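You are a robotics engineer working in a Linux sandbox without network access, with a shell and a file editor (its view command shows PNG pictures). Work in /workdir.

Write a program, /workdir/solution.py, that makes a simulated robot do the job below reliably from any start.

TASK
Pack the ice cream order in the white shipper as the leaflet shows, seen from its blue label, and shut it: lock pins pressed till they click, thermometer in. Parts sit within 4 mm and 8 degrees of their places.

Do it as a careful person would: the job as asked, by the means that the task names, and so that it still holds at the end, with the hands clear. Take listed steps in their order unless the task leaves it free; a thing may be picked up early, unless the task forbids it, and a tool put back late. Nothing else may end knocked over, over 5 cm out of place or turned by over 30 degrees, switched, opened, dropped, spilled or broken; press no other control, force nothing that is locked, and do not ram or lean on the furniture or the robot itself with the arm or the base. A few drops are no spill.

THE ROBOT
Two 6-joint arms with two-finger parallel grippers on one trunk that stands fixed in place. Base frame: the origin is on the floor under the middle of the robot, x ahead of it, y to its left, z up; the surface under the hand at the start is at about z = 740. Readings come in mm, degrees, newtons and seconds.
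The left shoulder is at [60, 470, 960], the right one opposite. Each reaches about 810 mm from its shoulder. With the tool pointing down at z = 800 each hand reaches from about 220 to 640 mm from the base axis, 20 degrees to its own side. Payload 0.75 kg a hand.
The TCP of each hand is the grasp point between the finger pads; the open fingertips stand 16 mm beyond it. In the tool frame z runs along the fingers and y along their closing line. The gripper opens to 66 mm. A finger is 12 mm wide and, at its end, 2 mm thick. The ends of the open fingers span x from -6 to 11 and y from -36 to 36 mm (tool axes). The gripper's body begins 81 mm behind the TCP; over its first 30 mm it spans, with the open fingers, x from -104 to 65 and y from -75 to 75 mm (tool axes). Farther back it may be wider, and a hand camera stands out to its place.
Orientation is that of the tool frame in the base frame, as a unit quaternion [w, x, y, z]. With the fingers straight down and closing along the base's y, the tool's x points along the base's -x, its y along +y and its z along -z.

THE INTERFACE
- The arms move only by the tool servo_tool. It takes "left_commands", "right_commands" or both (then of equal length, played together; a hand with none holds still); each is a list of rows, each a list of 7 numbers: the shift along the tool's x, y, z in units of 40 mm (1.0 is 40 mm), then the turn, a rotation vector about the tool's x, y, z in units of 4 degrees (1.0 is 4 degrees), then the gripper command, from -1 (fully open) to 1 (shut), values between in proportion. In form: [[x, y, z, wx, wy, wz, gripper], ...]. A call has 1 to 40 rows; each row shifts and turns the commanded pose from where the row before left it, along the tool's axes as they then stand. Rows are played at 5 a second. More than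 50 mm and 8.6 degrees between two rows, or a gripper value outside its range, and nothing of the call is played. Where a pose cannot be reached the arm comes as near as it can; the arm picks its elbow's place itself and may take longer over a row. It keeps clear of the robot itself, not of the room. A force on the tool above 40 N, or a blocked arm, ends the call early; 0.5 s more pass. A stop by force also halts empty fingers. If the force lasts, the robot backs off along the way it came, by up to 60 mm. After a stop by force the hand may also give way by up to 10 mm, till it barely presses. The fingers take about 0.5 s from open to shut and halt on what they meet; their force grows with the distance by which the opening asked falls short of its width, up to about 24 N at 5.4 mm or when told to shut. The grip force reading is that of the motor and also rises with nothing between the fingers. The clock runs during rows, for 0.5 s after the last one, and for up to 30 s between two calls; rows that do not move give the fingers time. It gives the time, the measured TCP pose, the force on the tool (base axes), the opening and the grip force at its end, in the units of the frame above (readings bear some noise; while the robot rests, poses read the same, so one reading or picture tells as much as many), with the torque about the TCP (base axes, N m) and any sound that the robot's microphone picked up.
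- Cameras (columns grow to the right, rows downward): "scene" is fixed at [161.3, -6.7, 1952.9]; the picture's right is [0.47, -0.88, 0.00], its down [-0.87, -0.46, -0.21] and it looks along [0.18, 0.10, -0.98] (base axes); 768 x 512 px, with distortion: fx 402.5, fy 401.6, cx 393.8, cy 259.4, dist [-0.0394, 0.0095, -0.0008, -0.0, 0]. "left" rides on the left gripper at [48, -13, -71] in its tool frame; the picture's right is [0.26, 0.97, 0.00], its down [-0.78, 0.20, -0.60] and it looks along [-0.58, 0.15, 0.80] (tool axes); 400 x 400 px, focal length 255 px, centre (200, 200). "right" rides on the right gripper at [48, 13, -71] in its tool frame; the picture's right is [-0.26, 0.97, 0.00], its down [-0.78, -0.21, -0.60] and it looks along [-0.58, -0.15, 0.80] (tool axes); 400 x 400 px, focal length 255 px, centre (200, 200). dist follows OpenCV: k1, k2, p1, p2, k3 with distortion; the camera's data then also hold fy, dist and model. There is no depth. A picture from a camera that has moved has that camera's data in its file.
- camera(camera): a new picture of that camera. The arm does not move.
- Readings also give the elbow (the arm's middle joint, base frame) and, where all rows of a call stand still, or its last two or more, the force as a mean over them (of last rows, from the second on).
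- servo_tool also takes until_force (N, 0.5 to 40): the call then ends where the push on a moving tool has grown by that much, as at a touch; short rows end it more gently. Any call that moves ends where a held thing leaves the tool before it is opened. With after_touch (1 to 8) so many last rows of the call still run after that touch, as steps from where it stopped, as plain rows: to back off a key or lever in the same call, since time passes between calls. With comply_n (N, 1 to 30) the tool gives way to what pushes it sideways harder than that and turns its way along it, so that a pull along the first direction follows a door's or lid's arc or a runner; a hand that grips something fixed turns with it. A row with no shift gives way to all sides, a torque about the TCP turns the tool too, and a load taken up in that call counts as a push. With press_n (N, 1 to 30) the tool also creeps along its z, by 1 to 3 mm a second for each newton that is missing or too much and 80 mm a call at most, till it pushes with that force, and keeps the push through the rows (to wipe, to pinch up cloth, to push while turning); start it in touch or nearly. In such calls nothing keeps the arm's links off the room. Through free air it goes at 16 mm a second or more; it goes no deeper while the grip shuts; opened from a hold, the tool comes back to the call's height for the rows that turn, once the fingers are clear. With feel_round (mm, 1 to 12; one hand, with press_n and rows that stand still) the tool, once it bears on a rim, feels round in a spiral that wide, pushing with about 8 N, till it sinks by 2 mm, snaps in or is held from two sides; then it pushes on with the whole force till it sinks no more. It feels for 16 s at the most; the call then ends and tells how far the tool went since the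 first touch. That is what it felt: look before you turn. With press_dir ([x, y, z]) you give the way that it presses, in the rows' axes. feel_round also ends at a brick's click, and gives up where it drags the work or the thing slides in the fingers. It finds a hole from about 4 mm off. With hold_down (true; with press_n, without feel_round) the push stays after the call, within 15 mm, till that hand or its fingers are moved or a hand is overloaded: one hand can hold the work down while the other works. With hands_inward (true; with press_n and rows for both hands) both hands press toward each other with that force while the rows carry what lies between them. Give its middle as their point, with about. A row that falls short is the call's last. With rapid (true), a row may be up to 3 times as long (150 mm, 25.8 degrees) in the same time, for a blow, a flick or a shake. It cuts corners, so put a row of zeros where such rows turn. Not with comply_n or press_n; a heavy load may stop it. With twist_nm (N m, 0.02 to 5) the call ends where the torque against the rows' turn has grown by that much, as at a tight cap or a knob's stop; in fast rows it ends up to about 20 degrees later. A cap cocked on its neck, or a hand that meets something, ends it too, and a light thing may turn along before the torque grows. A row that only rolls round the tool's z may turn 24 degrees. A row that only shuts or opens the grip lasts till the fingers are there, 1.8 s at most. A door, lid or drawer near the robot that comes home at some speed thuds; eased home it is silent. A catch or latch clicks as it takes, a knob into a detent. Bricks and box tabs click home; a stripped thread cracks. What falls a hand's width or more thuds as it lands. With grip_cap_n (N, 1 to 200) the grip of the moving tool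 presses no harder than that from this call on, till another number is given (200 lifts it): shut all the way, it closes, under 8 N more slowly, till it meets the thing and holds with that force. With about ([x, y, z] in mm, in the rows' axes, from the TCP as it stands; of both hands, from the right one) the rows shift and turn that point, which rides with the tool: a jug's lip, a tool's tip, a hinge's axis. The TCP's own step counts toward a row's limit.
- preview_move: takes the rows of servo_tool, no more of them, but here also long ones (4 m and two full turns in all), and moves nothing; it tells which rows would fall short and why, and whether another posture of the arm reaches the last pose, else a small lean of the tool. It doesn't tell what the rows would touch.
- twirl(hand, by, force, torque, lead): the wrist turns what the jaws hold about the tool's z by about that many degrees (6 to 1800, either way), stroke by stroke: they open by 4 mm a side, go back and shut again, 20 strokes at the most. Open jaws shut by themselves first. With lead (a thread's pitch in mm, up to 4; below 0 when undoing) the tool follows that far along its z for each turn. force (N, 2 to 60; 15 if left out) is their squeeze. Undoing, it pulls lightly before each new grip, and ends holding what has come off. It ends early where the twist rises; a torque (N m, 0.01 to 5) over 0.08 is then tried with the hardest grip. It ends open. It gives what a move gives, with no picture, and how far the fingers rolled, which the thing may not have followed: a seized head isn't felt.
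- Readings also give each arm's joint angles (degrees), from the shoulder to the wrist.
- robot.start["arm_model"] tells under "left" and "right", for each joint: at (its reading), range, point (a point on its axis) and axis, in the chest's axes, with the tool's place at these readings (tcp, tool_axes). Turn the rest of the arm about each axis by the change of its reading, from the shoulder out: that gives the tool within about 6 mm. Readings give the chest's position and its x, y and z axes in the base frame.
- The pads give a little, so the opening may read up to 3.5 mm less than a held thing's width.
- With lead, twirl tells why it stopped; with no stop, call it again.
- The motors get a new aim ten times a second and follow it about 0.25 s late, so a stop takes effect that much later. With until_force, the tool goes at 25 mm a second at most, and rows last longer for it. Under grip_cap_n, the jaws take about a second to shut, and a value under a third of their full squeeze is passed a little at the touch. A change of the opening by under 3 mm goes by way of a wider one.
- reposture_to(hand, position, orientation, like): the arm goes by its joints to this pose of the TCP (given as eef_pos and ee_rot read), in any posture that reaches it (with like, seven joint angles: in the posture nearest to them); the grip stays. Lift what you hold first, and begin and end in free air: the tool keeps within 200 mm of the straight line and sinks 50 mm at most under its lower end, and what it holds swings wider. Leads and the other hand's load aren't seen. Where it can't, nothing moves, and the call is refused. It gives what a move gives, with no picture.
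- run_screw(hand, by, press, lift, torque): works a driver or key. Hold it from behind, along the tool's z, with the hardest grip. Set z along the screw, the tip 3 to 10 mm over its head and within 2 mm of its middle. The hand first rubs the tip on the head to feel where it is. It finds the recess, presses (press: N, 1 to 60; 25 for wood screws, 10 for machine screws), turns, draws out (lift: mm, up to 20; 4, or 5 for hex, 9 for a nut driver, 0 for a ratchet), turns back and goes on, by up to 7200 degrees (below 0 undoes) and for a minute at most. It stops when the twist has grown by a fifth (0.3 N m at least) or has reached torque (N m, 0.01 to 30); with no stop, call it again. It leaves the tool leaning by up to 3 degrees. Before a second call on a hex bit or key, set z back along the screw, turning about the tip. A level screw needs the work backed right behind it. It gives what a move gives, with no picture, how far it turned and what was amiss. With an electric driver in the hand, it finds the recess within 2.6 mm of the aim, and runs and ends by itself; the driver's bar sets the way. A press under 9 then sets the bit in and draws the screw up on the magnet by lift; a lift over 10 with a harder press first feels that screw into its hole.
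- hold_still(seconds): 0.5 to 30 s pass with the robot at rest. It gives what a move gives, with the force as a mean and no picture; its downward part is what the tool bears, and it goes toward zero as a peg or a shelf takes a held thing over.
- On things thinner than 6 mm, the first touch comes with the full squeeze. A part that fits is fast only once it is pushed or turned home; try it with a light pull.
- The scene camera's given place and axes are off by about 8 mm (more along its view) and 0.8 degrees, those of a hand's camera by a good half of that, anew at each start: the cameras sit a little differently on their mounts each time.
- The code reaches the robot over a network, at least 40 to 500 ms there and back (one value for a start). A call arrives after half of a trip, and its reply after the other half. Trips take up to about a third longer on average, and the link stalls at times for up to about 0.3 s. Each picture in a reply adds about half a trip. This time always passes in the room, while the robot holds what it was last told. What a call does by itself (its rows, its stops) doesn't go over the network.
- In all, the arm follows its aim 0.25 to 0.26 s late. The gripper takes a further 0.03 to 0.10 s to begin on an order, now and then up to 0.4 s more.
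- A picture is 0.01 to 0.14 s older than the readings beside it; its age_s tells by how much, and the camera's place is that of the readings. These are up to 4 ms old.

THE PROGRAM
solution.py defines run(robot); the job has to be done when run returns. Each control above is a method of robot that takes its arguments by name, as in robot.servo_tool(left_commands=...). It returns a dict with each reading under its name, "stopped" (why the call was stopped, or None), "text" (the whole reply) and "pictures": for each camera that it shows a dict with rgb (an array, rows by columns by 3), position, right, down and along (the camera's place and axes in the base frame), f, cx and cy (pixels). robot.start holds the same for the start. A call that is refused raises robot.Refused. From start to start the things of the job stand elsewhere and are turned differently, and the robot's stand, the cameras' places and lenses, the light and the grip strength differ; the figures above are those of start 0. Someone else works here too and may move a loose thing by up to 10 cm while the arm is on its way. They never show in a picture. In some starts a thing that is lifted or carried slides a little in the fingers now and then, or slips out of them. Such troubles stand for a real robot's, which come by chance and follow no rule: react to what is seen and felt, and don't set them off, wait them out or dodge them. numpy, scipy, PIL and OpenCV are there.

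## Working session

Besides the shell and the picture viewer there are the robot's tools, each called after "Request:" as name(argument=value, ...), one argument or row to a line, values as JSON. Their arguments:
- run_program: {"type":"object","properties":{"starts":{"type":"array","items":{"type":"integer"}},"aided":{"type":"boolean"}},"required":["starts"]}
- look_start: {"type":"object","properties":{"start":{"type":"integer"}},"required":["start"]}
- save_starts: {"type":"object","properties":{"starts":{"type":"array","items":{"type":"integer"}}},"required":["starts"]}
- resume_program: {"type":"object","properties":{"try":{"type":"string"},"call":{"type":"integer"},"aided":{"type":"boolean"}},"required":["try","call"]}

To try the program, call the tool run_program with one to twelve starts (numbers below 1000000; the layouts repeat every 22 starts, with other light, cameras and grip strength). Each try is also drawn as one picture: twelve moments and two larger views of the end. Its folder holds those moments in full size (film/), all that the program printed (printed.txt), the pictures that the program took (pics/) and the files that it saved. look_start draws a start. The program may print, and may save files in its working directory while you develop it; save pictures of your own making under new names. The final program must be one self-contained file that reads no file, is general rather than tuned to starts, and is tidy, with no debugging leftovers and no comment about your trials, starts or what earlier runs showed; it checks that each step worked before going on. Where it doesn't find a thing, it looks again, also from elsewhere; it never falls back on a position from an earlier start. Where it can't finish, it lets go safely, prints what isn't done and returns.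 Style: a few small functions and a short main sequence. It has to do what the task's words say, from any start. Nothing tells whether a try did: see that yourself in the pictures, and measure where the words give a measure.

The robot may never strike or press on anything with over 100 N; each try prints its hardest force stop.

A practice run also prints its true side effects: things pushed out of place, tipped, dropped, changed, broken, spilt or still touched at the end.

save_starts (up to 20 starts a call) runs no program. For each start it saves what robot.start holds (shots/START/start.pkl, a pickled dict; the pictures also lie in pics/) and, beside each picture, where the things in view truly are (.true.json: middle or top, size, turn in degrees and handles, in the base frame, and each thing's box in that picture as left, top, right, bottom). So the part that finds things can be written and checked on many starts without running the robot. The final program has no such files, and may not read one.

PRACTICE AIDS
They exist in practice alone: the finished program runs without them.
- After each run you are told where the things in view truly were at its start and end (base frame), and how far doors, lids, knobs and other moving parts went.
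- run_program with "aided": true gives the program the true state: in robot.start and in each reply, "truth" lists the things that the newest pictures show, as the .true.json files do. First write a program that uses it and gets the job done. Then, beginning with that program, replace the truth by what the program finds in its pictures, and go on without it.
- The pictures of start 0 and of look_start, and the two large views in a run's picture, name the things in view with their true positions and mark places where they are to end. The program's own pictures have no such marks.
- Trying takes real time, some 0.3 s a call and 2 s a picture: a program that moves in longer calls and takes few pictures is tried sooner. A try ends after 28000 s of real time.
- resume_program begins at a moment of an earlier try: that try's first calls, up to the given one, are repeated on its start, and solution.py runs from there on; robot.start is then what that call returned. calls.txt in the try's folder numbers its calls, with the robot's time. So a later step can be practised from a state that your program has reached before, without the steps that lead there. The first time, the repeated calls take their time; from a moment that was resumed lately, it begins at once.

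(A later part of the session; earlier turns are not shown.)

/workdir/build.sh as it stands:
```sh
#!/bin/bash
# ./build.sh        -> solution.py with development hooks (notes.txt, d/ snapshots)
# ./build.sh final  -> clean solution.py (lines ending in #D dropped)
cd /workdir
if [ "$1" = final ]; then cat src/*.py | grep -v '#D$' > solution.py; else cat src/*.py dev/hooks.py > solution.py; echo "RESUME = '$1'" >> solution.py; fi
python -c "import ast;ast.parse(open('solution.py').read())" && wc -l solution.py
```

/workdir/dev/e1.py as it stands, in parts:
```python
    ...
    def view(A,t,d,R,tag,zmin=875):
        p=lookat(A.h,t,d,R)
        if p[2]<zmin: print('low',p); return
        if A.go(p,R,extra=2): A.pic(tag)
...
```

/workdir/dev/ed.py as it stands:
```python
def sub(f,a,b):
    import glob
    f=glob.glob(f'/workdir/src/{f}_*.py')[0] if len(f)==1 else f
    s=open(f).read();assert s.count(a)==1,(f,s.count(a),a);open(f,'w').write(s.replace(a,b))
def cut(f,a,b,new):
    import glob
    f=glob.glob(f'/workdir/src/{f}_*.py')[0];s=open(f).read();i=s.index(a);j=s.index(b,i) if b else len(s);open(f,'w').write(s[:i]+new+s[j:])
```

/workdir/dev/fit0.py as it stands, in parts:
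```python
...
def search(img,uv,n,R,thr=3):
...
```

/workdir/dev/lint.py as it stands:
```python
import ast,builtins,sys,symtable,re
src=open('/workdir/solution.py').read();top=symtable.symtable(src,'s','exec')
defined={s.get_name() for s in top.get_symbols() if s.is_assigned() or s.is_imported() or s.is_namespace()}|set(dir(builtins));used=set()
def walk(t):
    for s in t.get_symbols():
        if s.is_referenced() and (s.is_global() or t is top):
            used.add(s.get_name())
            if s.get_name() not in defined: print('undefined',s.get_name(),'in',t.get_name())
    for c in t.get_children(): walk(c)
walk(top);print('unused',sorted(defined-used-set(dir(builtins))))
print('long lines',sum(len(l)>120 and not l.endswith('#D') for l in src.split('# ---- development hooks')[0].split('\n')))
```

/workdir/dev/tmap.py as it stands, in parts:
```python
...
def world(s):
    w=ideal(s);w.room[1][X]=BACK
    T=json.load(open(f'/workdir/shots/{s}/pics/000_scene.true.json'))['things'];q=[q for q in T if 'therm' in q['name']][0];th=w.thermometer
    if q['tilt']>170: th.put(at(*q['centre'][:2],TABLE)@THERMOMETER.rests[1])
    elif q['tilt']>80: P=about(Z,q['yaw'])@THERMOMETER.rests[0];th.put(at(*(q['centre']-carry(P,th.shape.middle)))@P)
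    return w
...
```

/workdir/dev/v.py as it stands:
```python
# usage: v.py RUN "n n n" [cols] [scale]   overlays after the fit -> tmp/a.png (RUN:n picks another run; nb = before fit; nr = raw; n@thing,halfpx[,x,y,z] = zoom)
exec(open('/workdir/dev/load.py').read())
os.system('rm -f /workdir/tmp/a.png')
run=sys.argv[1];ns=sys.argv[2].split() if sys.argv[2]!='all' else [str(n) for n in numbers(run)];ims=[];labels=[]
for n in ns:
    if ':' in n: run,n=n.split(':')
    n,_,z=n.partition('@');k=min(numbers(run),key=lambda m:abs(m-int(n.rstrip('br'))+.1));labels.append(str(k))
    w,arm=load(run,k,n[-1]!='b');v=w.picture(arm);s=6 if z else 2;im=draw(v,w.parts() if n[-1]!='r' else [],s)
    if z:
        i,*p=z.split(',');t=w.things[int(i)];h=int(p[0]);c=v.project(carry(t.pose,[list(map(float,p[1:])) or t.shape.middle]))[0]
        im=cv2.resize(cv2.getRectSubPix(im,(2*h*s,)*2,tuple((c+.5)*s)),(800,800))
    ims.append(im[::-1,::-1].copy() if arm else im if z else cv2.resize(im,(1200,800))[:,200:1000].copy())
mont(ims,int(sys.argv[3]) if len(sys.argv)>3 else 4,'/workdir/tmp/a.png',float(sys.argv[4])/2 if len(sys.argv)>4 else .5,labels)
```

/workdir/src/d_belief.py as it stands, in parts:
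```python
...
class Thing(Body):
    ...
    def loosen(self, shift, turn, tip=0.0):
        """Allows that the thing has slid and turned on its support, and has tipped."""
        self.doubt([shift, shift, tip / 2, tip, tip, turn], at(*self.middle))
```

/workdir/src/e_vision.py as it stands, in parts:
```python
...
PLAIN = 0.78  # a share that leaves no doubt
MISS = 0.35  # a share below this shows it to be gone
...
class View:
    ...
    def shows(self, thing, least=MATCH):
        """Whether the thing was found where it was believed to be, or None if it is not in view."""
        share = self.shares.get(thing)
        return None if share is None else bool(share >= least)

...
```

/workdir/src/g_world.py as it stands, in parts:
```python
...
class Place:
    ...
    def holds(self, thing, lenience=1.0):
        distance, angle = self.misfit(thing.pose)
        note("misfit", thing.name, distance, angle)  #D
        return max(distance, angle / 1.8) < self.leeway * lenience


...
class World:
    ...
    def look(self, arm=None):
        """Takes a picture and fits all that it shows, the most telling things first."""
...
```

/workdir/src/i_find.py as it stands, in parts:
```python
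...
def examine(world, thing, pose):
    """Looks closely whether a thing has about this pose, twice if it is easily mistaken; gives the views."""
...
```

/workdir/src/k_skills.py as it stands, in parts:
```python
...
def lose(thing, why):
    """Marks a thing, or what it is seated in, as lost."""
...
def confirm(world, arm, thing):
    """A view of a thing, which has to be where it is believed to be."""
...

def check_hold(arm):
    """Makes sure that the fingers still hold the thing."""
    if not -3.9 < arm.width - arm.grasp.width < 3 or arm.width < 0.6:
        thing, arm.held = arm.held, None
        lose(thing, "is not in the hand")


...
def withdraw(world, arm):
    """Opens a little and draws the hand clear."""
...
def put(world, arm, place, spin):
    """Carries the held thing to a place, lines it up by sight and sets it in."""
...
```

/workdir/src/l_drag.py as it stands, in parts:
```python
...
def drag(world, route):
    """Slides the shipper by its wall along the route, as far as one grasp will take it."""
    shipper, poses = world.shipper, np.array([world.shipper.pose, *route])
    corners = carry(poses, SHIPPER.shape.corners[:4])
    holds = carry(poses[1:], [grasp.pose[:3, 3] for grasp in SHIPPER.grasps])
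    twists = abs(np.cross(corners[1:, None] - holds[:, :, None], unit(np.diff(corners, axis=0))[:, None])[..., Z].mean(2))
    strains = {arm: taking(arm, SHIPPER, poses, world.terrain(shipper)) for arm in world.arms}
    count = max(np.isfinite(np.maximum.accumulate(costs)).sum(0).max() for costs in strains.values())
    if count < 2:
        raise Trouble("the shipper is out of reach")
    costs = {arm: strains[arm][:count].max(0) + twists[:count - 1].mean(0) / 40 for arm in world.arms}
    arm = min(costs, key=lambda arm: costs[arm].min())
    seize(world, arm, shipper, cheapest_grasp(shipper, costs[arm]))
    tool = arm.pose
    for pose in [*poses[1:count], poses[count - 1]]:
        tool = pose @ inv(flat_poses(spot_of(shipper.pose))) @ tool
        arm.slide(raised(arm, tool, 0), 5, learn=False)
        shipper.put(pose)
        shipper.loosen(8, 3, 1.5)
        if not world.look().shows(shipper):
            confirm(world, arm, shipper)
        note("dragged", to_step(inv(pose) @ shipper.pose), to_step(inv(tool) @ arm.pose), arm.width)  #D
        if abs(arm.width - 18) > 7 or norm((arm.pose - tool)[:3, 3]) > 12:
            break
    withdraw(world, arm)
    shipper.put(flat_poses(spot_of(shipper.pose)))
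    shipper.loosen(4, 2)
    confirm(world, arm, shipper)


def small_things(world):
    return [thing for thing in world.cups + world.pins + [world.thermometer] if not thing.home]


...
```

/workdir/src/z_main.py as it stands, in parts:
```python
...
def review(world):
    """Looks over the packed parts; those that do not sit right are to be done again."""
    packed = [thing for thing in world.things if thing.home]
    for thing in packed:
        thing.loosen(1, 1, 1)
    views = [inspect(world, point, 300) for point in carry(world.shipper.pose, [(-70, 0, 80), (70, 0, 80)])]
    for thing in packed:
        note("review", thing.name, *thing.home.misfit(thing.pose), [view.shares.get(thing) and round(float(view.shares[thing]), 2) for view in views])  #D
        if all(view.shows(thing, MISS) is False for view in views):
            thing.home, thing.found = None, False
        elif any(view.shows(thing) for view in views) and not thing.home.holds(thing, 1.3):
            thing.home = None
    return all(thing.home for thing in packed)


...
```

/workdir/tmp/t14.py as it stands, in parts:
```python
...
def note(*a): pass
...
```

```bash
cd /workdir; cat src/h_moves.py src/j_plan.py src/f_arm.py
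```

```text
# ---------------------------------------------------------------- getting about

TRUNK = np.array([158.0, 808.0])  # x and z of the trunk's upper front edge
KNUCKLES = np.array([(0, 27, -18), (0, -27, -18), (0, 53, -75), (0, -53, -75), (-77, 0, -116), (40, 0, -93)])


def strain(arm, joints):
    """A cost for postures that grows toward the arm's limits and where it met trouble; infinite beyond the limits."""
    angles = joints - arm.error
    costs, allowed = np.full(angles.shape[:-1], np.inf), ((angles > JOINT_LOW) & (angles < JOINT_HIGH)).all(-1)
    angles = angles[allowed]
    room = norm(np.maximum(carry(tool_pose(arm.side, angles), KNUCKLES)[..., ::2] - TRUNK, 0), axis=2).min(1)
    _, _, elbow, roll, pitch, spin = angles.T
    excesses = [(52 - elbow) / 13, (37 - elbow) / 4, (elbow - 134) / 5, (30 - pitch) / 12,
                abs(roll) / 90, abs(spin) / 150, (90 - room) / 8]
    costs[allowed] = (np.square(np.maximum(excesses, 0)).sum(0) + np.where(room > 62, 0, np.inf)
                      + sum(3 * np.exp(-norm(angles - other, axis=1) / 30) for other in arm.shunned))
    return costs


def homeward(arm, tool):
    """The way from the wrist to the shoulder."""
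    return SHOULDER * [1, arm.side, 1] - carry(tool, [0, 0, -HAND])


def reaching(arm, tool, pivot, span):
    """The tool's pose, leant about a pivot as far as it takes to keep the wrist within a span of the shoulder."""
    for _ in range(3):
        way = homeward(arm, tool)
        axis = np.cross(carry(tool, [0, 0, -HAND]) - pivot, unit(way))
        lean = min(np.degrees(max(norm(way) - span, 0) / norm(axis)), 10)
        tool = to_pose(np.r_[pivot, unit(axis) * lean]) @ at(*-pivot) @ tool
    way = homeward(arm, tool)
    return at(*unit(way) * max(norm(way) - span, 0)) @ tool


def raised(arm, pose, height):
    """The pose lifted by a height, without stretching the arm any further if it is near its full length."""
    lifted = at(z=height) @ pose
    return reaching(arm, lifted, lifted[:3, 3], np.clip(norm(homeward(arm, pose)), 596, 600.5))


def holding(arm, pose):
    """The tool's pose that gives the held thing a pose; at the end of the arm's reach the thing leans a little."""
    return reaching(arm, pose @ inv(arm.held.local), pose[:3, 3], 599)


def hand_points(arm):
    """Points all over the hand and what it holds, in the tool's frame."""
    points = [finger_points(max(arm.width, arm.opening)), PALM_POINTS]
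    if arm.held:
        points.append(carry(arm.held.local, arm.held.shape.points[::5]))
    return np.vstack(points)


def elbow_room(arm, joints):
    """How far the arm keeps from the other one in each posture."""
    frames = link_frames(arm.side, joints)
    points = np.concatenate([carry(frames[-1], hand_points(arm)[::3]), carry(frames[-1], PALM.corners),
                             carry(frames[2], LINKS[2].points[::20])], -2)
    others = arm.other.parts() + [(thing.shape, thing.pose) for thing in [arm.other.held] if thing]
    return np.min([shape.distance(carry(inv(pose), points.reshape(-1, 3))).reshape(len(joints), -1).min(1)
                   for shape, pose in others], 0)


def way_to(world, arm, goal):
    """Joint angles up from where the hand is, over everything, and down to a pose."""
    terrain, points = world.terrain(), hand_points(arm)
    for level in TABLE + np.arange(20 if arm.held else 110, 300, 15):
        up, down = (solve_joints(arm.side, np.array([raised(arm, end, height) for height in climb(
            level - carry(end, points)[:, Z].min())])) for end in (arm.pose, goal))
        over = joint_way(arm.side, up[-1], down[-1])
        if terrain.gap(carry(tool_pose(arm.side, np.vstack([up[-1], over])), points), 22).min() > 20:
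            return np.vstack([up, over, down[::-1]])
    raise Trouble(f"the {arm.name} arm has no free way")


def climb(height):
    """Heights for the rows of a rise that begins gently."""
    heights = [0.0]
    while heights[-1] < height:
        heights.append(min(heights[-1] + min(5 + 0.6 * heights[-1], 25), height))
    return heights


def travel(world, arm, goal):
    """Takes the hand to a pose; the other arm steps back first if it is in the way."""
    path = way_to(world, arm, goal)
    if elbow_room(arm, path).min() < 45:
        step_back(world, arm.other)
    arm.follow(path)


def step_back(world, arm):
    arm.follow(way_to(world, arm, at(330, 450 * arm.side, 980) @ about(Y, 180)))


def park(world, arm):
    """Swings the arm off the table, where it hides nothing from the scene camera."""
    arm.follow(way_to(world, arm, at(20, 250 * arm.side, 1020) @ about(Z, -100 * arm.side) @ about(Y, 180)))


FOCUS = np.array([12.0, 0.0, 70.0])


def viewpoint(world, arm, point, distance, dislike):
    """A cost and a free pose from which the arm's camera sees the point; dislike rates sight lines and postures."""
    yaw, pitch, roll, far = RANDOM.uniform([-180, -30, -20, 0.9], [180, 60, 20, 2.2], (4000, 4)).T
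    turns = about(Z, yaw) @ about(X, roll) @ about(Y, 180 - pitch)
    eye = arm.camera.local[:3, 3]
    sights = carry(turns, unit(FOCUS - eye))
    poses = at(*(point - sights * far[:, None] * distance - carry(turns, eye)).T) @ turns
    joints = solve_joints(arm.side, poses)
    costs = strain(arm, joints) / 3 + np.nan_to_num(
        4 * abs(far - 1) + dislike(sights, joints) + abs(joints - arm.joints).max(1) / 120)
    best = np.argsort(costs)[:min(300, np.isfinite(costs).sum())]
    terrain, points = world.terrain(), carry(poses[best], np.vstack([finger_points(OPEN), PALM_POINTS]))
    rays = point - sights[best, None] * np.arange(50, 250, 8)[:, None]
    best = best[(terrain.gap(points, 22) > 25) & (abs(points[..., X] - 445).max(1) < 295) & (terrain.gap(rays, 4) > 0)]
    for k in best:
        if elbow_room(arm, joints[k:k + 1]) > 60:
            if not arm.other.held or elbow_room(arm, way_to(world, arm, poses[k])).min() >= 45:
                return costs[k], poses[k]
    return np.inf, None


def from_above(sights, joints):
    return 8 * (1 + sights[:, Z])


def aslant(sights, joints):
    return 8 * abs(sights[:, Z] + 0.8)


def inspect(world, point, distance, dislike=from_above):
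    """A view of a point by the free arm that can see it best, or else by the scene camera."""
    choices = [(*viewpoint(world, arm, point, distance, dislike), arm) for arm in world.arms if not arm.held]
    _, pose, arm = min(choices, key=lambda choice: choice[0])
    if pose is None:
        return world.look()
    arm.opening = OPEN
    travel(world, arm, pose)
    return world.look(arm)


# ---------------------------------------------------------------- choosing grasps and places

HOP = 4.0  # the cost of setting a thing down and taking it up again


def effort(arm, tools, lift):
    """The strain of holding and lifting with the tool at each pose."""
    lifted = at(z=lift) @ tools
    ways = homeward(arm, lifted)
    excess = np.maximum(norm(ways, axis=-1) - 598, 0)
    lifted[..., :3, 3] += unit(ways) * excess[..., None]
    lean = np.degrees(np.arccos(np.clip(-tools[..., Z, Z], -1, 1)))
    costs = sum(strain(arm, solve_joints(arm.side, ends)) for ends in (tools, lifted)) / 2 + np.square(lean / 35) + excess / 3
    return np.where((lean < 56) & (excess < 16), costs, np.inf)


def options(arm, kind, choices, pose, lift, terrain, slack):
    """Tool poses and costs for each spin and grasp of a thing at a pose, with the hand opened by the slack."""
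    tools = pose[..., None, None, :, :] @ about(Z, kind.spins)[:, None] @ [grasp.pose for grasp in choices]
    costs = (effort(arm, tools, lift) if arm else np.zeros(tools.shape[:-2])) + [grasp.cost / 2 for grasp in choices]
    usable = np.isfinite(costs)
    strokes = [min(slack, OPEN - grasp.width) for grasp in choices]
    spread = np.array([finger_points(grasp.width + stroke, stroke) for grasp, stroke in zip(choices, strokes)])
    fingers, palm = carry(tools[usable], spread[np.nonzero(usable)[-1]]), carry(tools[usable], PALM_POINTS)
    for points, margin, gap, cost in ((fingers, 1, -3, np.inf), (fingers, 1, 1, 6), (fingers, 4, 1, 1.5),
                                      (fingers, 9, 1, 0.7), (palm, 16, 4, np.inf), (palm, 22, 14, 1)):
        costs[usable] += np.where(terrain.gap(points, margin) < gap, cost, 0)
    return tools, costs


def taking(arm, kind, pose, terrain, slack=SLACK):
    return options(arm, kind, kind.grasps, pose, 30, terrain, slack)[1]


def handy(world, kind, pose, terrain):
    """Whether an arm could take a thing from a pose without much trouble."""
    return any(taking(arm, kind, pose, terrain).min() < 6 for arm in world.arms)


def leaving(arm, choices, place, terrain):
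    """The costs of setting a thing in a place; strain counts for more where it has to fit into something."""
    pose = at(z=np.clip(place.drop + 2, 0, 5)) @ place.pose
    return options(arm, place.kind, choices, pose, place.depth, terrain, 6)[1] * (1.5 if place.host else 1)


def free_sockets(world, thing):
    """The places in the rack that are free for a thing."""
    terrain, depth = Terrain(world.parts(thing)), thing.shape.solids[-1].corners[0, Z] or 12
    places = [Place(thing.kind, world.rack, socket, depth, leeway=10) for socket in thing.kind.sockets]
    return [place for place in places if terrain.gap(carry(place.pose, [thing.shape.bulk]), 9) > 0]


def free_places(world, thing, arms, rests=None):
    """Places to set a thing aside, spread about where the arms reach best."""
    kind, terrain, places = thing.kind, Terrain(world.parts(thing) + world.reserved), free_sockets(world, thing)
    spots = grid(*(np.arange(low + 30, high - 30, 10) for low, high in zip(*world.room)))
    spots = spots[np.argsort(sum(np.square(norm(spots - SHOULDER[:2] * [1, arm.side], axis=1) - 430) for arm in arms))]
    heights = terrain.height(spots)
    spots = np.c_[spots, heights][(heights < TABLE + 10) & (terrain.height(spots, 22) < heights + 2)][:1500]
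    for rest in rests or [rest for rest in kind.rests if min(rest[Z, Z], thing.pose[Z, Z]) > 0.85] or kind.rests:
        turns = about(Z, yaws_for(kind, rest, 30)) @ rest
        for turn in turns:
            points = spots[:, None] + carry(turn, thing.shape.points[thing.shape.sharp][::3])
            left = spots[((points[..., :2] > world.room[0]) & (points[..., :2] < world.room[1])).all((1, 2))
                         & (terrain.height(points, 12).max(1) < spots[:, Z] + 2)]
            for _ in range(min(120 // len(turns), 40)):
                if len(left):
                    places.append(Place(kind, None, at(*left[0]) @ turn, 0, leeway=10))
                    left = left[norm(left - left[0], axis=1) > 25 + 3 * len(turns)]
    return places


def last_resorts(world, arm):
    """Places, with a high cost, where the held thing can be laid down just as it hangs in the fingers."""
    shape, hang = arm.held.shape, about(Y, 180) @ arm.held.local
    rest = at(*-carry(hang, shape.middle)[:2], -carry(hang, shape.corners)[:, Z].min()) @ hang
    return dict.fromkeys(free_places(world, arm.held, [arm], [rest]), 100)


def detours(world, thing, goals, arms):
    """The goals and places on the way to them, each with the cost of going on from there."""
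    kind, terrain, stages = thing.kind, world.terrain(thing), free_places(world, thing, arms)
    ends = np.min([[leaving(arm, kind.grasps, goal, terrain).min(0) for arm in world.arms] for goal in goals], 0)
    holds = np.reshape([[taking(arm, kind, stage.pose, terrain).min(0) for arm in world.arms] for stage in stages],
                       (-1, *ends.shape))
    onward = np.full(len(stages), np.inf)
    for _ in range(3):
        carrying = np.minimum(ends, (holds + onward[:, None, None]).min(0, initial=np.inf))
        onward = (holds + carrying).min((1, 2)) + HOP
    return dict(zip(stages, onward)) | dict.fromkeys(goals, 0)


def plan(world, thing, goals):
    """The arm and the grasp for the next move toward one of the goals, and the places where that move may end."""
    kind, terrain, stops = thing.kind, world.terrain(thing), dict.fromkeys(goals, 0)

    def finishing():
        return {arm: np.min([leaving(arm, kind.grasps, stop, terrain).min(0) + onward
                             for stop, onward in stops.items() if onward < np.inf], 0) for arm in world.arms}

    slack = SLACK if any(taking(arm, kind, thing.pose, terrain).min() < np.inf for arm in world.arms) else SLACK / 2
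    starts, ends = {arm: taking(arm, kind, thing.pose, terrain, slack) for arm in world.arms}, finishing()
    giver, taker = (min(world.arms, key=lambda arm: costs[arm].min()) for costs in (starts, ends))
    if min((starts[arm] + ends[arm]).min() for arm in world.arms) > starts[giver].min() + ends[taker].min() + HOP:
        stops = detours(world, thing, goals, (giver, taker))
        ends = finishing()
    arm = min(world.arms, key=lambda arm: (starts[arm] + ends[arm]).min())
    note("plan", thing.name, arm.name, (starts[arm] + ends[arm]).min(), "start", starts[arm].min(), len(stops))  #D
    return arm, cheapest_grasp(thing, starts[arm] + ends[arm], slack=slack), stops


def cheapest_grasp(thing, costs, choices=None, slack=SLACK):
    if not np.isfinite(costs.min()):
        raise Unreachable(f"the {thing.name} cannot be grasped as it lies")
    spin, index = np.unravel_index(costs.argmin(), costs.shape)
    grasp = (choices or thing.kind.grasps)[index]
    return Grasp(about(Z, thing.kind.spins[spin]) @ grasp.pose, grasp.width, slack=slack)


def cheapest_stop(world, arm, stops):
    """The best place, and the spin there, for what an arm holds, as it lies in the hand."""
    terrain, holds = world.terrain(), [Grasp(inv(arm.held.local), arm.grasp.width)]
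    if abs(to_step(arm.held.local @ arm.grasp.pose)).max() < 8:
        holds.append(arm.grasp)
    costs = {stop: leaving(arm, holds, stop, terrain).min(1) + onward for stop, onward in stops.items()}
    place = min(costs, key=lambda stop: costs[stop].min())
    if not np.isfinite(costs[place].min()):
        raise Trouble(f"the {arm.held.name} cannot be set down as it is held")
    note("stop", "seat" if place in world.seats else to_step(place.pose), costs[place].min(), stops[place])  #D
    return place, about(Z, place.kind.spins[costs[place].argmin()])


# ---------------------------------------------------------------- moving an arm

FRICTION = np.array([0.15, 0.42, 0.38, 0.12, 0.22, 0.18])
GIVE = np.array([0.35, 0.27, 0.18, 0.7, 0.6, 1.0])  # degrees for each N m
PLAY = np.full(6, 0.07)


def camera_pose(position, right, down, along):
    u, _, v = np.linalg.svd(np.transpose([right, down, along]))
    pose = at(*position)
    pose[:3, :3] = u @ v
    return pose


class Arm:
    """An arm whose joints stand off their readings and trail their commands."""

    def __init__(self, robot, belief, name, side):
        self.robot, self.belief, self.name, self.side = robot, belief, name, side
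        self.offset, self.play = belief.add([1.5, 1, 1, 3, 1.5, 3]), belief.add(PLAY)
        mount = camera_pose((48, -13 * side, -71), (0.257 * side, 0.9664, 0),
                            (-0.7754, 0.206 * side, -0.597), (-0.5768, 0.1535 * side, 0.8023))
        self.camera = Body(belief, self, mount, (3.2, 3.2, 7, 0.5, 0.5, 0.5))
        self.bias, self.friction = np.zeros(6), FRICTION.copy()
        self.other = self.command = self.work = self.held = self.grasp = None
        self.opening, self.angles, self.shunned = OPEN, np.zeros(6), []
        self.read(robot.start)

    def read(self, reply):
        """Takes in a reply's readings; the tool's pose gives the joint angles more finely than they read."""
        w, x, y, z = reply[self.name + "_ee_rot"]
        read = at(*reply[self.name + "_eef_pos"])
        read[:3, :3] = Rotation.from_quat([x, y, z, w]).as_matrix()
        angles = np.delete(np.array(reply[self.name + "_joint angles"], float), 2)
        errors = to_step(inv(read) @ tool_pose(self.side, angles + 0.01 * np.eye(7, 6)))
        slopes = (errors[:6] - errors[6]) / 0.01
        angles -= np.linalg.solve(slopes @ slopes.T + 2 * np.eye(6), slopes @ errors[6])
        travel = abs(angles - self.angles).max()
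        if travel > 0.06:
            self.belief.reset(self.play, PLAY)
            self.belief.widen(self.offset, np.full(6, 0.002 * np.sqrt(travel)))
        self.angles, self.width = angles, reply[self.name + "_grip_width"]

    @property
    def error(self):
        return self.belief.mean[self.offset] + self.belief.mean[self.play]

    @property
    def joints(self):
        return self.angles + self.error

    @property
    def pose(self):
        return tool_pose(self.side, self.joints)

    def twists(self):
        twists = np.zeros((6, len(self.belief.mean)))
        frames = zip(link_frames(self.side, self.joints), JOINT_AXES)
        twists[:, self.offset] = twists[:, self.play] = np.transpose(
            [turning(frame, axis) * (-self.side if axis == Z else 1) for frame, axis in frames])
        return twists

    def parts(self):
        """The shapes of the arm with their poses, the two fingers first."""
        frames = link_frames(self.side, self.joints)
        return ([(FINGERS[s], frames[-1] @ at(y=s * self.width / 2)) for s in BOTH] + [(PALM, frames[-1])]
                + [(shape, frames[k]) for k, shape in LINKS.items()])

    def bearing(self, angles, push):
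        """How far the command must lead the joints to push down with so many newtons."""
        heights = carry(tool_pose(self.side, angles + np.eye(7, 6)), FINGERTIP)[:, Z]
        return -GIVE * push * np.degrees(heights[:6] - heights[6]) / 1000

    def lead(self, angles, ways=0):
        """The command that holds the joints at these angles against their load, and their friction in these ways."""
        lever = 0.65 * np.sin(np.radians(angles[1] + 11)) + 0.43 * np.sin(np.radians(angles[1] + angles[2]))
        sag = self.bearing(angles, self.held.kind.weight if self.held else 0) + [0, 1.45 * lever, 0.35, 0, 0, 0]
        return angles + self.bias - sag + ways * (self.friction + [0, 0.65 * abs(sag[1]), 0, 0, 0, 0])

    def take_command(self):
        """Gives the arm a command that is known exactly, where it stands."""
        self.bias = np.array([0, -0.2, 0, 0, 0, 0])
        self.command = tool_pose(self.side, self.lead(self.angles))
        x, y, z, w = Rotation.from_matrix(self.command[:3, :3]).as_quat().tolist()
        with contextlib.suppress(self.robot.Refused):
            self.read(self.robot.reposture_to(hand=self.name, position=self.command[:3, 3].tolist(),
                                              orientation=[w, x, y, z], like=np.insert(self.angles, 2, 0).tolist()))

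    def send(self, commands):
        """Plays commanded poses, one for each row."""
        rows = []
        for command in commands:
            for pose in between(self.command, command, 48, 8.3):
                step = to_step(inv(self.command) @ pose) / [40, 40, 40, 4, 4, 4]
                rows.append([*step.tolist(), float(1 - 2 * self.opening / OPEN)])
                self.command = pose
        for first in range(0, len(rows), 40):
            reply = self.robot.servo_tool(**{self.name + "_commands": rows[first:first + 40]})
            self.read(reply)
            self.other.read(reply)
            if self.work and any(sound in str(reply.get("heard")) for sound in ("snap", "click")):
                self.work.clicked = True
            if reply["stopped"] or "out of reach" in reply["text"]:
                self.take_command()
                raise Trouble(f"the {self.name} arm did not get there ({reply['stopped'] or 'out of reach'})")

    def follow(self, path, learn=True, push=0.0):
        """Goes through true joint angles, leading each joint by its friction, and rests without that lead."""
        stand, ways, commands = self.angles, np.zeros(6), []
        start = self.angles  #D
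        path = np.unwrap([stand, *(np.asarray(path) - self.error)], period=360, axis=0)[1:]
        for angles in np.clip(path, JOINT_LOW - 2, JOINT_HIGH + 2):
            moves = abs(angles - stand) > 0.045
            ways, stand = np.where(moves, np.sign(angles - stand), ways), np.where(moves, angles, stand)
            commands.append(self.lead(angles, ways))
        commands += [commands[-1]] * 2 + [self.lead(angles)]
        self.send(tool_pose(self.side, commands + self.bearing(angles, push)))
        short = np.clip((angles - self.angles) * ways, -0.6, 0.6)
        MOVES.append((self.side, learn, start, angles, self.angles, ways, self.lead(angles) - angles, self.lead(angles, 1) - self.lead(angles)))  #D
        if learn:
            self.bias += short * ways * 0.4
            self.friction = np.clip(self.friction + short * 0.1, FRICTION / 3, FRICTION * 2.5)

    def slide(self, pose, stride=12.0, learn=True):
        """Goes straight to a true pose."""
        path = solve_joints(self.side, between(self.pose, pose, stride))
        if np.isnan(path).any():
            raise Trouble(f"the {self.name} arm does not reach that far")
        self.follow(path, learn)

    def settle(self, pose, leeway, stride=12.0):
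        """Goes straight to a true pose and corrects till it is there; a miss that lasts is met by aiming beyond."""
        lead = last = np.zeros(3)
        for tries in range(9):
            self.slide(at(*lead) @ pose, stride)
            miss = (self.pose - pose)[:3, 3]
            if norm(miss) > 22 or min(norm(last), miss @ unit(last)) > 9:
                raise Trouble(f"something is in the {self.name} hand's way")
            if norm(miss * [1, 1, 0.5]) < leeway * max(1, tries / 5):
                break
            lead, last = np.clip(lead - miss / 2, -3, 3) if miss @ last > 0.7 * last @ last else lead / 2, miss

    def grip(self, opening):
        self.opening = float(np.clip(opening, 0, OPEN))
        self.send([self.command] * 2)


def joint_way(side, start, end):
    """Joint angles from start to end, a row apart; slower at both ends and where the arm is stretched."""
    poses = tool_pose(side, np.linspace(start, end, 9))
    steps = to_step(inv(poses[:-1]) @ poses[1:])
    rows = 8 * max(norm(steps[:, :3], axis=1).max() / 36, norm(steps[:, 3:], axis=1).max() / 7.5, 0.01)
    shares = [0.0]
    while (share := shares[-1]) < 1:
        elbow = start[2] + share * (end[2] - start[2])
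        pace = np.clip(min((elbow - 16) / 34, 0.4 + 0.4 * rows * min(share, 1 - share)), 0.25, 1)
        shares.append(min(share + pace / rows, 1))
    return start + np.outer(shares[1:], end - start)
```

```bash
cd /workdir; python - <<'E'
import glob,re,collections
import numpy as np
d=collections.defaultdict(list)
for f in sorted(glob.glob('runs/03[3-6]_*/notes.txt')):
    lid=False
    for l in open(f):
        if 'review' in l:
            m=re.search(r'review (.*?) (-?[\d.]+) (-?[\d.]+) (\[.*\])',l)
            if not m: continue
            try: sh=eval(m.group(4).replace('nan','None').replace('np.float64',''))
            except Exception as e:
                print(l[:100]); continue
            s=[x for x in sh if x is not None]
            d[m.group(1).split()[-1]].append((max(s) if s else None,f.split('/')[1]))
for k,v in d.items():
    s=sorted([x for x in v if x[0] is not None])
    print(k,len(v),'none',len(v)-len(s),[(round(a,2),b[2:3]+b[9:]) for a,b in s[:10]])
E
```

```text
divider 216 none 99 [(0.5, '4107'), (0.62, '3107'), (0.68, '5120'), (0.69, '6127'), (0.73, '6127'), (0.75, '3114'), (0.75, '5122'), (0.77, '5118'), (0.8, '5115'), (0.8, '6128')]
brick 275 none 125 [(0.53, '6127'), (0.54, '6127'), (0.61, '6127'), (0.69, '6127'), (0.72, '6127'), (0.76, '6126'), (0.84, '5112'), (0.84, '6125'), (0.86, '6128'), (0.89, '4102')]
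cup 417 none 193 [(0.32, '6127'), (0.42, '6125'), (0.47, '6127'), (0.48, '6127'), (0.49, '6127'), (0.51, '6127'), (0.54, '6127'), (0.55, '6127'), (0.74, '6127'), (0.77, '5110')]
lid 31 none 0 [(0.97, '5110'), (0.98, '3105'), (0.98, '4109'), (0.99, '3106'), (0.99, '3121'), (0.99, '4113'), (0.99, '5117'), (0.99, '5122'), (0.99, '6123'), (0.99, '6124')]
pin 61 none 16 [(0.77, '4111'), (0.83, '3106'), (0.83, '4109'), (0.83, '6123'), (0.86, '5122'), (0.9, '4114'), (0.91, '3100'), (0.92, '5119'), (0.93, '4113'), (0.93, '6128')]
thermometer 31 none 0 [(0.69, '3103'), (0.7, '3121'), (0.72, '3106'), (0.72, '6123'), (0.74, '4101'), (0.74, '6125'), (0.76, '3100'), (0.76, '4113'), (0.76, '4114'), (0.76, '5116')]
```

```bash
cd /workdir; grep review runs/035_start110/notes.txt | head -40; cat dev/hooks.py | head -150
```

```text
[836 1632s] review long divider 1.52 1.45 [0.89, 0.94]
[836 1632s] review short divider 1.16 2.69 [0.81, 0.95]
[836 1632s] review short divider 1.47 0.21 [0.88, 0.95]
[836 1632s] review ice brick 1.6 2.28 [0.88, 0.97]
[836 1632s] review ice brick 1.86 2.11 [0.66, 1.0]
[836 1632s] review ice brick 2.28 2.73 [0.91, 0.96]
[836 1632s] review ice brick 0.7 2.25 [0.9, 0.98]
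[836 1632s] review strawberry cup 0.89 1.11 [0.79, 0.72]
[836 1632s] review strawberry cup 2.3 0.94 [0.91, 0.83]
[836 1632s] review chocolate cup 1.6 0.75 [0.73, 0.77]
[836 1632s] review chocolate cup 1.06 0.68 [0.85, 0.92]
[836 1632s] review pistachio cup 1.55 0.84 [0.81, 0.86]
[836 1632s] review pistachio cup 1.28 0.9 [0.83, 0.85]
[1010 1937s] review lid 1.65 0.11 [0.95, 0.97]
[1010 1937s] review long divider 1.52 1.45 [None, None]
[1010 1937s] review short divider 1.15 2.7 [None, None]
[1010 1937s] review short divider 1.47 0.21 [None, None]
[1010 1937s] review ice brick 1.6 2.3 [None, None]
[1010 1937s] review ice brick 1.87 2.11 [None, None]
[1010 1937s] review ice brick 2.27 2.74 [None, None]
[1010 1937s] review ice brick 0.72 2.25 [None, None]
[1010 1937s] review strawberry cup 0.9 1.11 [None, None]
[1010 1937s] review strawberry cup 2.3 0.95 [None, None]
[1010 1937s] review chocolate cup 1.61 0.74 [None, None]
[1010 1937s] review chocolate cup 1.05 0.69 [None, None]
[1010 1937s] review pistachio cup 1.55 0.85 [None, None]
[1010 1937s] review pistachio cup 1.29 0.89 [None, None]
[1010 1937s] review lock pin 1.97 2.51 [None, None]
[1010 1937s] review lock pin 1.73 1.06 [0.95, 0.75]
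[1010 1937s] review thermometer 0.44 3.18 [0.79, 0.49]


# ---- development hooks
import pickle, time, os, traceback
np.set_printoptions(precision=2, suppress=True, linewidth=190)
MOVES = []
_LOG = {"t": 0, "calls": 0, "pic": 0, "t0": time.time(), "file": None}


def note(*a):
    a = [round(float(v), 2) if isinstance(v, (float, np.floating)) else v for v in a]
    print(f"[{_LOG['calls']} {_LOG['t']:.0f}s]", *a, file=_LOG["file"], flush=True)


def _bodies(w): return w.things + [w.scene, w.left.camera, w.right.camera, w.left, w.right]


def snapshot(w):
    B = _bodies(w); ix = lambda b: None if b is None else B.index(b)
    return dict(mean=w.belief.mean.copy(), cov=w.belief.cov.copy(), room=w.room, berth=w.berth and w.berth.local, clicked=[t.clicked for t in w.things], misses=[t.misses for t in w.things],
                things=[(t.base, ix(t.parent), t.found, t.home and w.seats.index(t.home)) for t in w.things], scene=w.scene.base,
                arms=[dict(bias=a.bias.copy(), friction=a.friction.copy(), command=a.command, opening=a.opening, angles=a.angles, width=a.width,
                           held=ix(a.held), grasp=a.grasp and vars(a.grasp)) for a in w.arms])


def restore(w, s):
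    B = _bodies(w); w.belief.mean, w.belief.cov, w.room, w.scene.base = s["mean"].copy(), s["cov"].copy(), s["room"], s["scene"]
    w.berth = None if s.get("berth") is None else Place(SHIPPER, None, s["berth"], 0)
    for t, c in zip(w.things, s.get("clicked", [])): t.clicked = c
    for t, c in zip(w.things, s.get("misses", [])): t.misses = c
    for t, (base, p, f, h) in zip(w.things, s["things"]):
        t.base, t.parent, t.found = base, None if p is None else B[p], f
        t.home = None if h is None else w.seats[h]
    for a, d in zip(w.arms, s["arms"]):
        vars(a).update(d); a.held = None if d["held"] is None else B[d["held"]]; a.grasp = d["grasp"] and Grasp(d["grasp"]["pose"], d["grasp"]["width"])


class Logged:
    def __init__(s, robot):
        s.robot, s.start, s.Refused, s.world, s.truth = robot, robot.start, robot.Refused, None, robot.start.get("truth")
        os.makedirs("d", exist_ok=True); _LOG["file"] = open("notes.txt", "w")
        if RESUME: s.start = pickle.load(open(f"/workdir/runs/{RESUME.split(':')[0]}/d/start.pkl", "rb"))
        pickle.dump(dict(s.start), open("d/start.pkl", "wb"))

    def __getattr__(s, name):
        def call(**kw):
            _LOG["calls"] += 1
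            if RESUME.count(":") == 2 and _LOG["calls"] > int(RESUME.split(":")[2]): finish(s.world); raise RuntimeError("dev stop")
            r = getattr(s.robot, name)(**kw); _LOG["t"] = r.get("time", _LOG["t"]); s.truth = r.get("truth") or s.truth
            if name == "camera":
                _LOG["pic"] = _LOG["calls"]
                pickle.dump(dict(cam=kw["camera"], pic=r["pictures"][kw["camera"]], state=snapshot(s.world), truth=s.truth), open(f"d/{_LOG['calls']}.pkl", "wb"))
            elif name != "preview_move":
                odd = {k: v for k, v in r.items() if not k.startswith(("left_", "right_", "chest", "left j", "right j")) and k not in ("text", "time", "pictures", "truth", "stops so far", "stopped") and v is not None}
                if odd: note("REPLY", name, odd)
            return r
        return call


def tag(w, t): return t.name[:2] + t.name.split()[-1][:2] * (" " in t.name) + str(w.things.index(t))


def seen(w, view):
    note("look", "L" if view.camera is w.left.camera else "R" if view.camera is w.right.camera else "S",
         " ".join(f"{tag(w, t)}:{s * 100:.0f}{'!' * bool(s < MATCH)}" for t, s in view.shares.items() if s is not None))
    s = snapshot(w); s["cov"] = s["cov"][:1, :1]
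    pickle.dump(s, open(f"d/{_LOG['pic']}.after.pkl", "wb")); view.number = _LOG["pic"]


def checkpoint(w, what):
    note("CHECKPOINT", what); pickle.dump(snapshot(w), open(f"d/cp{_LOG['calls']}.pkl", "wb"))


def keep_views(w, views): pickle.dump([(getattr(v, "number", None), v.pose) for v in views], open("d/views.pkl", "wb")); checkpoint(w, "views")


def report(w):
    for t in w.things:
        c = [q for q in w.robot.truth or [] if all(k in q["name"] for k in t.name.split())]
        if c and t.found:
            q = min(c, key=lambda q: norm(q["centre"] - t.middle))
            note("truth", tag(w, t), t.middle - q["centre"], (to_step(t.pose)[5] - q["yaw"] + 90) % 180 - 90)


def finish(w):
    pickle.dump(MOVES, open("d/moves.pkl", "wb")); note("END real", round(time.time() - _LOG["t0"]), "cpu", round(time.process_time()))


def resume(robot, w):
    robot.world = w
    if RESUME:
        run, n = RESUME.split(":")[:2]; restore(w, pickle.load(open(f"/workdir/runs/{run}/d/cp{n}.pkl", "rb"))); _LOG["calls"] = int(n)


def verdict(w, t, seat):
    T = w.robot.truth or []; S = [q for q in T if "insulated" in q["name"]]; c = [q for q in T if all(k in q["name"] for k in t.name.split())]
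    if S and c:
        P = at(*S[0]["centre"][:2], 740) @ about(Z, S[0]["yaw"]); m = carry(P @ inv(w.shipper.pose) @ seat.pose, t.shape.middle); q = min(c, key=lambda q: norm(q["centre"] - m))
        note("VERDICT", t.name, P[:3, :3].T @ (q["centre"] - m), "tilt", q["tilt"])
    else: note("VERDICT", t.name)
```

```bash
cd /workdir; grep -n review runs/036_start125/notes.txt | grep -v None | head -30; grep -n "MISHAP" runs/036_start125/notes.txt | head -20
```

```text
695:[880 1885s] review long divider 0.93 1.51 [0.89, 0.9]
697:[880 1885s] review short divider 0.75 0.39 [1.0, 0.99]
699:[880 1885s] review short divider 0.97 0.43 [0.95, 0.93]
701:[880 1885s] review ice brick 2.54 0.54 [0.84, 0.83]
703:[880 1885s] review ice brick 1.17 3.84 [0.98, 0.97]
705:[880 1885s] review ice brick 3.32 1.62 [0.96, 0.8]
707:[880 1885s] review strawberry cup 0.81 0.85 [0.97, 0.82]
709:[880 1885s] review strawberry cup 2.23 1.83 [0.97, 0.75]
711:[880 1885s] review chocolate cup 0.55 0.29 [0.42, 0.38]
712:[880 1885s] review chocolate cup 0.71 1.06 [0.98, 0.9]
714:[880 1885s] review pistachio cup 0.62 1.81 [0.65, 0.89]
716:[880 1885s] review pistachio cup 1.39 1.16 [0.7, 0.98]
991:[1261 2711s] review lid 1.23 0.21 [1.0, 0.91]
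1005:[1261 2711s] review lock pin 1.64 0.75 [1.0, 0.96]
1008:[1261 2711s] review thermometer 2.23 2.73 [0.74, 0.72]
274:[326 707s] MISHAP the left arm did not get there (forced drop)
335:[408 890s] MISHAP the left arm did not get there (forced drop)
411:[509 1122s] MISHAP the left arm did not get there (forced drop)
550:[688 1479s] MISHAP the right arm did not get there (forced drop)
675:[860 1836s] MISHAP the left arm did not get there (forced drop)
690:[875 1877s] MISHAP the ice brick cannot be grasped as it lies
754:[924 1973s] MISHAP the left arm did not get there (forced drop)
833:[1042 2236s] MISHAP the left arm did not get there (forced drop)
850:[1062 2280s] MISHAP the left arm did not get there (forced drop)
950:[1209 2595s] MISHAP the left arm did not get there (forced drop)
```

```bash
cd /workdir; grep -n "^\[87[5-9] \|^\[880 " runs/036_start125/notes.txt | grep look | cut -c1-150; python dev/v.py 036_start125 "878 880" 2 1.6; grep -n "chocolate" runs/036_start125/notes.txt | grep VERD
```

```text
684:[875 1877s] look L sh0:88 shdi6:83 chcu13:39! icbr10:99 chcu14:45! picu15:38! picu16:50! shdi5:98 lodi4:14! icbr7:44! stcu11:79
692:[876 1877s] look S dira2:90 brtr3:78 sh0:91 li1:86 icbr7:96 picu16:70 icbr8:97 chcu14:84 shdi6:100 lopi17:88 lopi18:62 lodi4:63
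693:[878 1881s] look L sh0:97 dira2:89 icbr9:96 icbr8:98 lodi4:89 li1:86 brtr3:45! shdi5:100 shdi6:95 stcu12:97 chcu13:42! icbr7:84 chcu14:98 stcu11:9
694:[880 1885s] look L sh0:96 dira2:89 brtr3:59 lodi4:90 icbr7:83 icbr8:97 shdi6:93 stcu11:82 chcu13:38! shdi5:99 chcu14:90 picu15:89 stcu12:75 picu16
262:[313 676s] VERDICT chocolate cup [ 0.09  2.1  -0.05] tilt 0
452:[563 1240s] VERDICT chocolate cup [ 0.22 -0.12 -0.05] tilt 0
```

View /workdir/tmp/a.png

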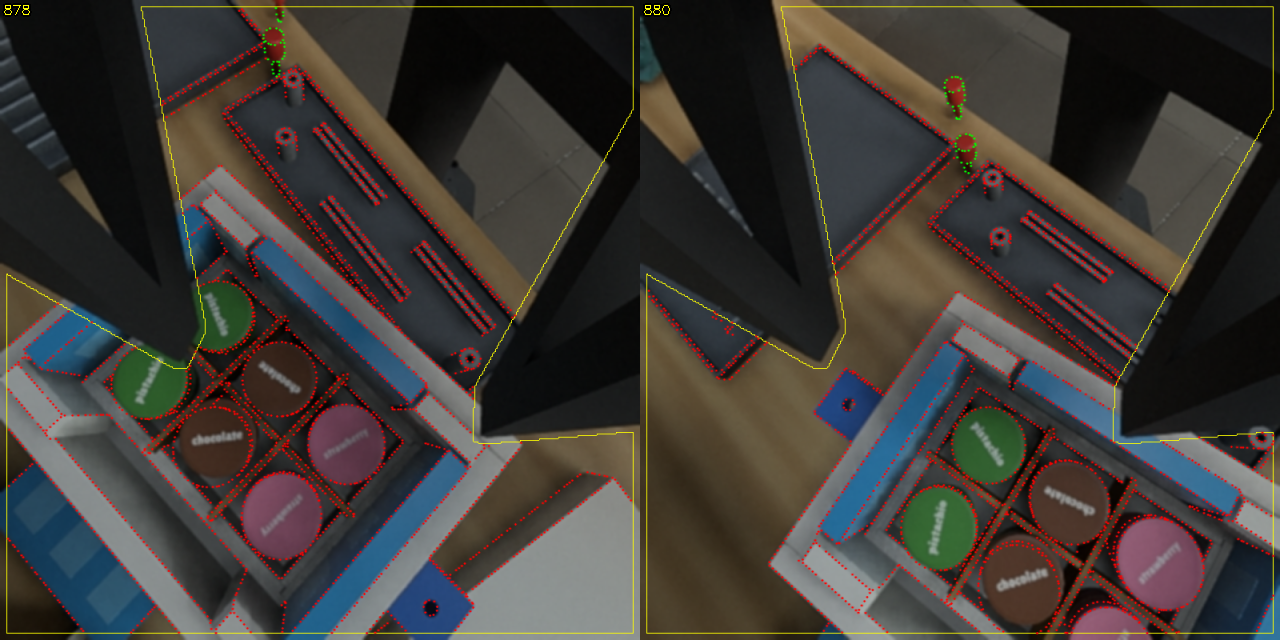

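```bash
cd /workdir; python - <<'E'
import sys; sys.path.insert(0,'dev')
from ed import *
sub('k','''def check_hold(arm):''','''def verify(world, thing, views):
    """Looks closely at a thing in the open shipper that the views show only dimly."""
    if {view.shows(thing, PLAIN) for view in views} - {None} == {False}:
        note("verify", thing.name)  #D
        examine(world, thing, thing.pose)
        if not thing.found:
            thing.home = None
            lose(thing, "does not sit right")
        thing.put(thing.pose, world.shipper)
        thing.loosen(1, 1, 1)


def check_hold(arm):''')
sub('k','''    withdraw(world, arm)
    if place.host:
        place.host.loosen(1.5, 0.7)
        world.look(arm.other)
    confirm(world, arm, thing)
''','''    withdraw(world, arm)
    views = []
    if place.host:
        place.host.loosen(1.5, 0.7)
        views.append(world.look(arm.other))
    views.append(confirm(world, arm, thing))
    if place.entry:
        verify(world, thing, views)
''')
sub('z','''        if all(view.shows(thing, MISS) is False for view in views):
            thing.home, thing.found = None, False
        elif any(view.shows(thing) for view in views) and not thing.home.holds(thing, 1.3):
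            thing.home = None
''','''        if thing in world.cups + world.bricks and not world.lid.parent:
            verify(world, thing, views)
        elif all(view.shows(thing, MISS) is False for view in views):
            thing.found = False
        elif not any(view.shows(thing) for view in views):
            continue
        if not (thing.found and thing.home.holds(thing, 1.3)):
            thing.home = None
''')
E
./build.sh && python dev/lint.py | head -30; cat src/l_drag.py | head -140
```

```text
2329 solution.py
unused ['keep_views', 'report', 'run', 'traceback']
long lines 10
# ---------------------------------------------------------------- pulling the shipper within reach

FOOTPRINT = SHIPPER.shape.points[(SHIPPER.shape.points[:, Z] < 1) | (abs(SHIPPER.shape.points[:, X]) > 187)][::3]
FINGER_ROOM = Shape([block(-25, 25, -40, 40, 0, 90)])


def flat_poses(spots):
    """Poses on the table for rows of x, y and yaw."""
    return at(spots[..., 0], spots[..., 1], TABLE) @ about(Z, spots[..., 2])


def spot_of(pose):
    return np.r_[pose[:2, 3], np.degrees(np.arctan2(pose[Y, X], pose[X, X]))]


def packing_needs(world):
    """For each open seat that is hard to reach: the arms, the tool poses on the shipper, their costs and the lift."""
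    pose = world.shipper.pose
    for seat in world.open_seats():
        if seat.kind in (LONG, SHORT, BRICK, LID, PIN):
            terrain = Terrain([(SHIPPER.shape, pose)] + [(LID.shape, pose @ at(z=85))] * (seat.kind is PIN))
            tools, costs = options(None, seat.kind, seat.kind.grasps, at(z=4) @ seat.pose, 0, terrain, 6)
            good = (costs < 5) & (tools[..., Z, Z] < -0.6)
            yield world.arms if seat.kind in (BRICK, PIN) else [world.left], inv(pose) @ tools[good], costs[good], seat.depth


def cheapest_spot(seed, free, cost):
    """The cheapest free spot about a seed, found by drawing ever closer samples."""
    spots = seed[None]
    for spread in ([90, 90, 15], [25, 25, 6], [8, 12, 3], [3, 6, 1]):
        tries = np.vstack([spots, spots[RANDOM.integers(len(spots), size=8000)] + RANDOM.normal(0, spread, (8000, 3))])
        tries = tries[free(tries, 5)][:200]
        spots = tries[np.argsort(cost(tries))[:6]] if len(tries) else spots
    return spots[0]


def drag_route(world, movable):
    """Poses along a free way to where the shipper is easiest to pack; none if it stands well enough."""
    pose, first = world.shipper.pose, world.dividers[0]
    terrain = Terrain(world.parts(world.shipper, *movable) + [(FINGER_ROOM, first.pose)] * (not first.home))
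    start, needs = spot_of(pose), list(packing_needs(world))

    def free(spots, margin):
        points = carry(flat_poses(spots), FOOTPRINT)
        trodden = (abs(carry(inv(pose), points)[..., :2]) < SHIPPER.shape.high[:2] + 20).all(-1)
        allowed = (points[..., X] > world.room[0][X]) & (points[..., X] < BACK) & (points[..., Y] < world.room[1][Y])
        return ((terrain.height(points, margin) == TABLE) & (trodden | allowed)).all(-1)

    def cost(spots):
        return norm((spots - start) / [150, 150, 60], axis=1) + sum(
            np.min([effort(arm, flat_poses(spots)[:, None] @ tools, lift) + costs for arm in arms], (0, 2), initial=30)
            for arms, tools, costs, lift in needs)

    goals = np.array([cheapest_spot(start + [0, 0, turn], free, cost) for turn in (0, -90, 90)])
    gains = cost(start[None]) - cost(goals)
    note("berth", start, cost(start[None]), goals[gains.argmax()], gains)  #D
    nudges = np.array(sorted(grid(range(-80, 81, 4), range(-80, 81, 4), [0]), key=norm))
    for goal in goals[np.argsort(-gains)[:(gains > 2).sum()]]:
        spots = np.linspace(start, goal, int(norm((goal - start) / [20, 20, 6])) + 2)[1:-1]
        fitting = free(spots[:, None] + nudges, 7)
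        spots = np.vstack([start, spots + nudges[fitting.argmax(1)], goal])
        if fitting.any(1).all() and free(goal, 5) and abs(np.diff(spots, axis=0)).max() < 40:
            return list(flat_poses(spots[1:]))
    return []


def drag(world, route):
    """Slides the shipper by its wall along the route, as far as one grasp will take it."""
    shipper, poses = world.shipper, np.array([world.shipper.pose, *route])
    corners = carry(poses, SHIPPER.shape.corners[:4])
    holds = carry(poses[1:], [grasp.pose[:3, 3] for grasp in SHIPPER.grasps])
    twists = abs(np.cross(corners[1:, None] - holds[:, :, None], unit(np.diff(corners, axis=0))[:, None])[..., Z].mean(2))
    strains = {arm: taking(arm, SHIPPER, poses, world.terrain(shipper)) for arm in world.arms}
    count = max(np.isfinite(np.maximum.accumulate(costs)).sum(0).max() for costs in strains.values())
    if count < 2:
        raise Trouble("the shipper is out of reach")
    costs = {arm: strains[arm][:count].max(0) + twists[:count - 1].mean(0) / 40 for arm in world.arms}
    arm = min(costs, key=lambda arm: costs[arm].min())
    seize(world, arm, shipper, cheapest_grasp(shipper, costs[arm]))
    tool = arm.pose
    for pose in [*poses[1:count], poses[count - 1]]:
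        tool = pose @ inv(flat_poses(spot_of(shipper.pose))) @ tool
        arm.slide(raised(arm, tool, 0), 5, learn=False)
        shipper.put(pose)
        shipper.loosen(8, 3, 1.5)
        if not world.look().shows(shipper):
            confirm(world, arm, shipper)
        note("dragged", to_step(inv(pose) @ shipper.pose), to_step(inv(tool) @ arm.pose), arm.width)  #D
        if abs(arm.width - 18) > 7 or norm((arm.pose - tool)[:3, 3]) > 12:
            break
    withdraw(world, arm)
    shipper.put(flat_poses(spot_of(shipper.pose)))
    shipper.loosen(4, 2)
    confirm(world, arm, shipper)


def small_things(world):
    return [thing for thing in world.cups + world.pins + [world.thermometer] if not thing.home]


def make_room(world, route):
    """Sets aside the small things that the shipper would sweep away, or that its lid would put out of reach."""
    lid = LID.shape, route[-1] @ at(z=85)
    world.reserved = [(SHIPPER.shape, pose) for pose in route] + [lid]
    swept, shut = Terrain(world.reserved), Terrain([lid])
    for arm in world.arms:
        if arm.held:
            set_aside(world, arm.held, [arm])
    for thing in small_things(world):
        hit = thing.parent is not world.rack and swept.height(carry(thing.pose, thing.shape.corners), 10).max() > TABLE
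        if hit or thing not in world.cups and not handy(world, thing.kind, thing.pose, shut):
            set_aside(world, thing, world.arms)
    world.reserved = []


def draw_near(world):
    """Pulls the shipper closer if the arms could not pack it where it is."""
    for _ in range(5):
        if world.berth and max(world.berth.misfit(world.shipper.pose)) < 6:
            return
        route = drag_route(world, small_things(world) + [thing for thing in world.things if thing.home])
        if not route:
            break
        make_room(world, route)
        checkpoint(world, "drag")  #D
        drag(world, route)
    world.berth = Place(SHIPPER, None, world.shipper.pose, 0)
```

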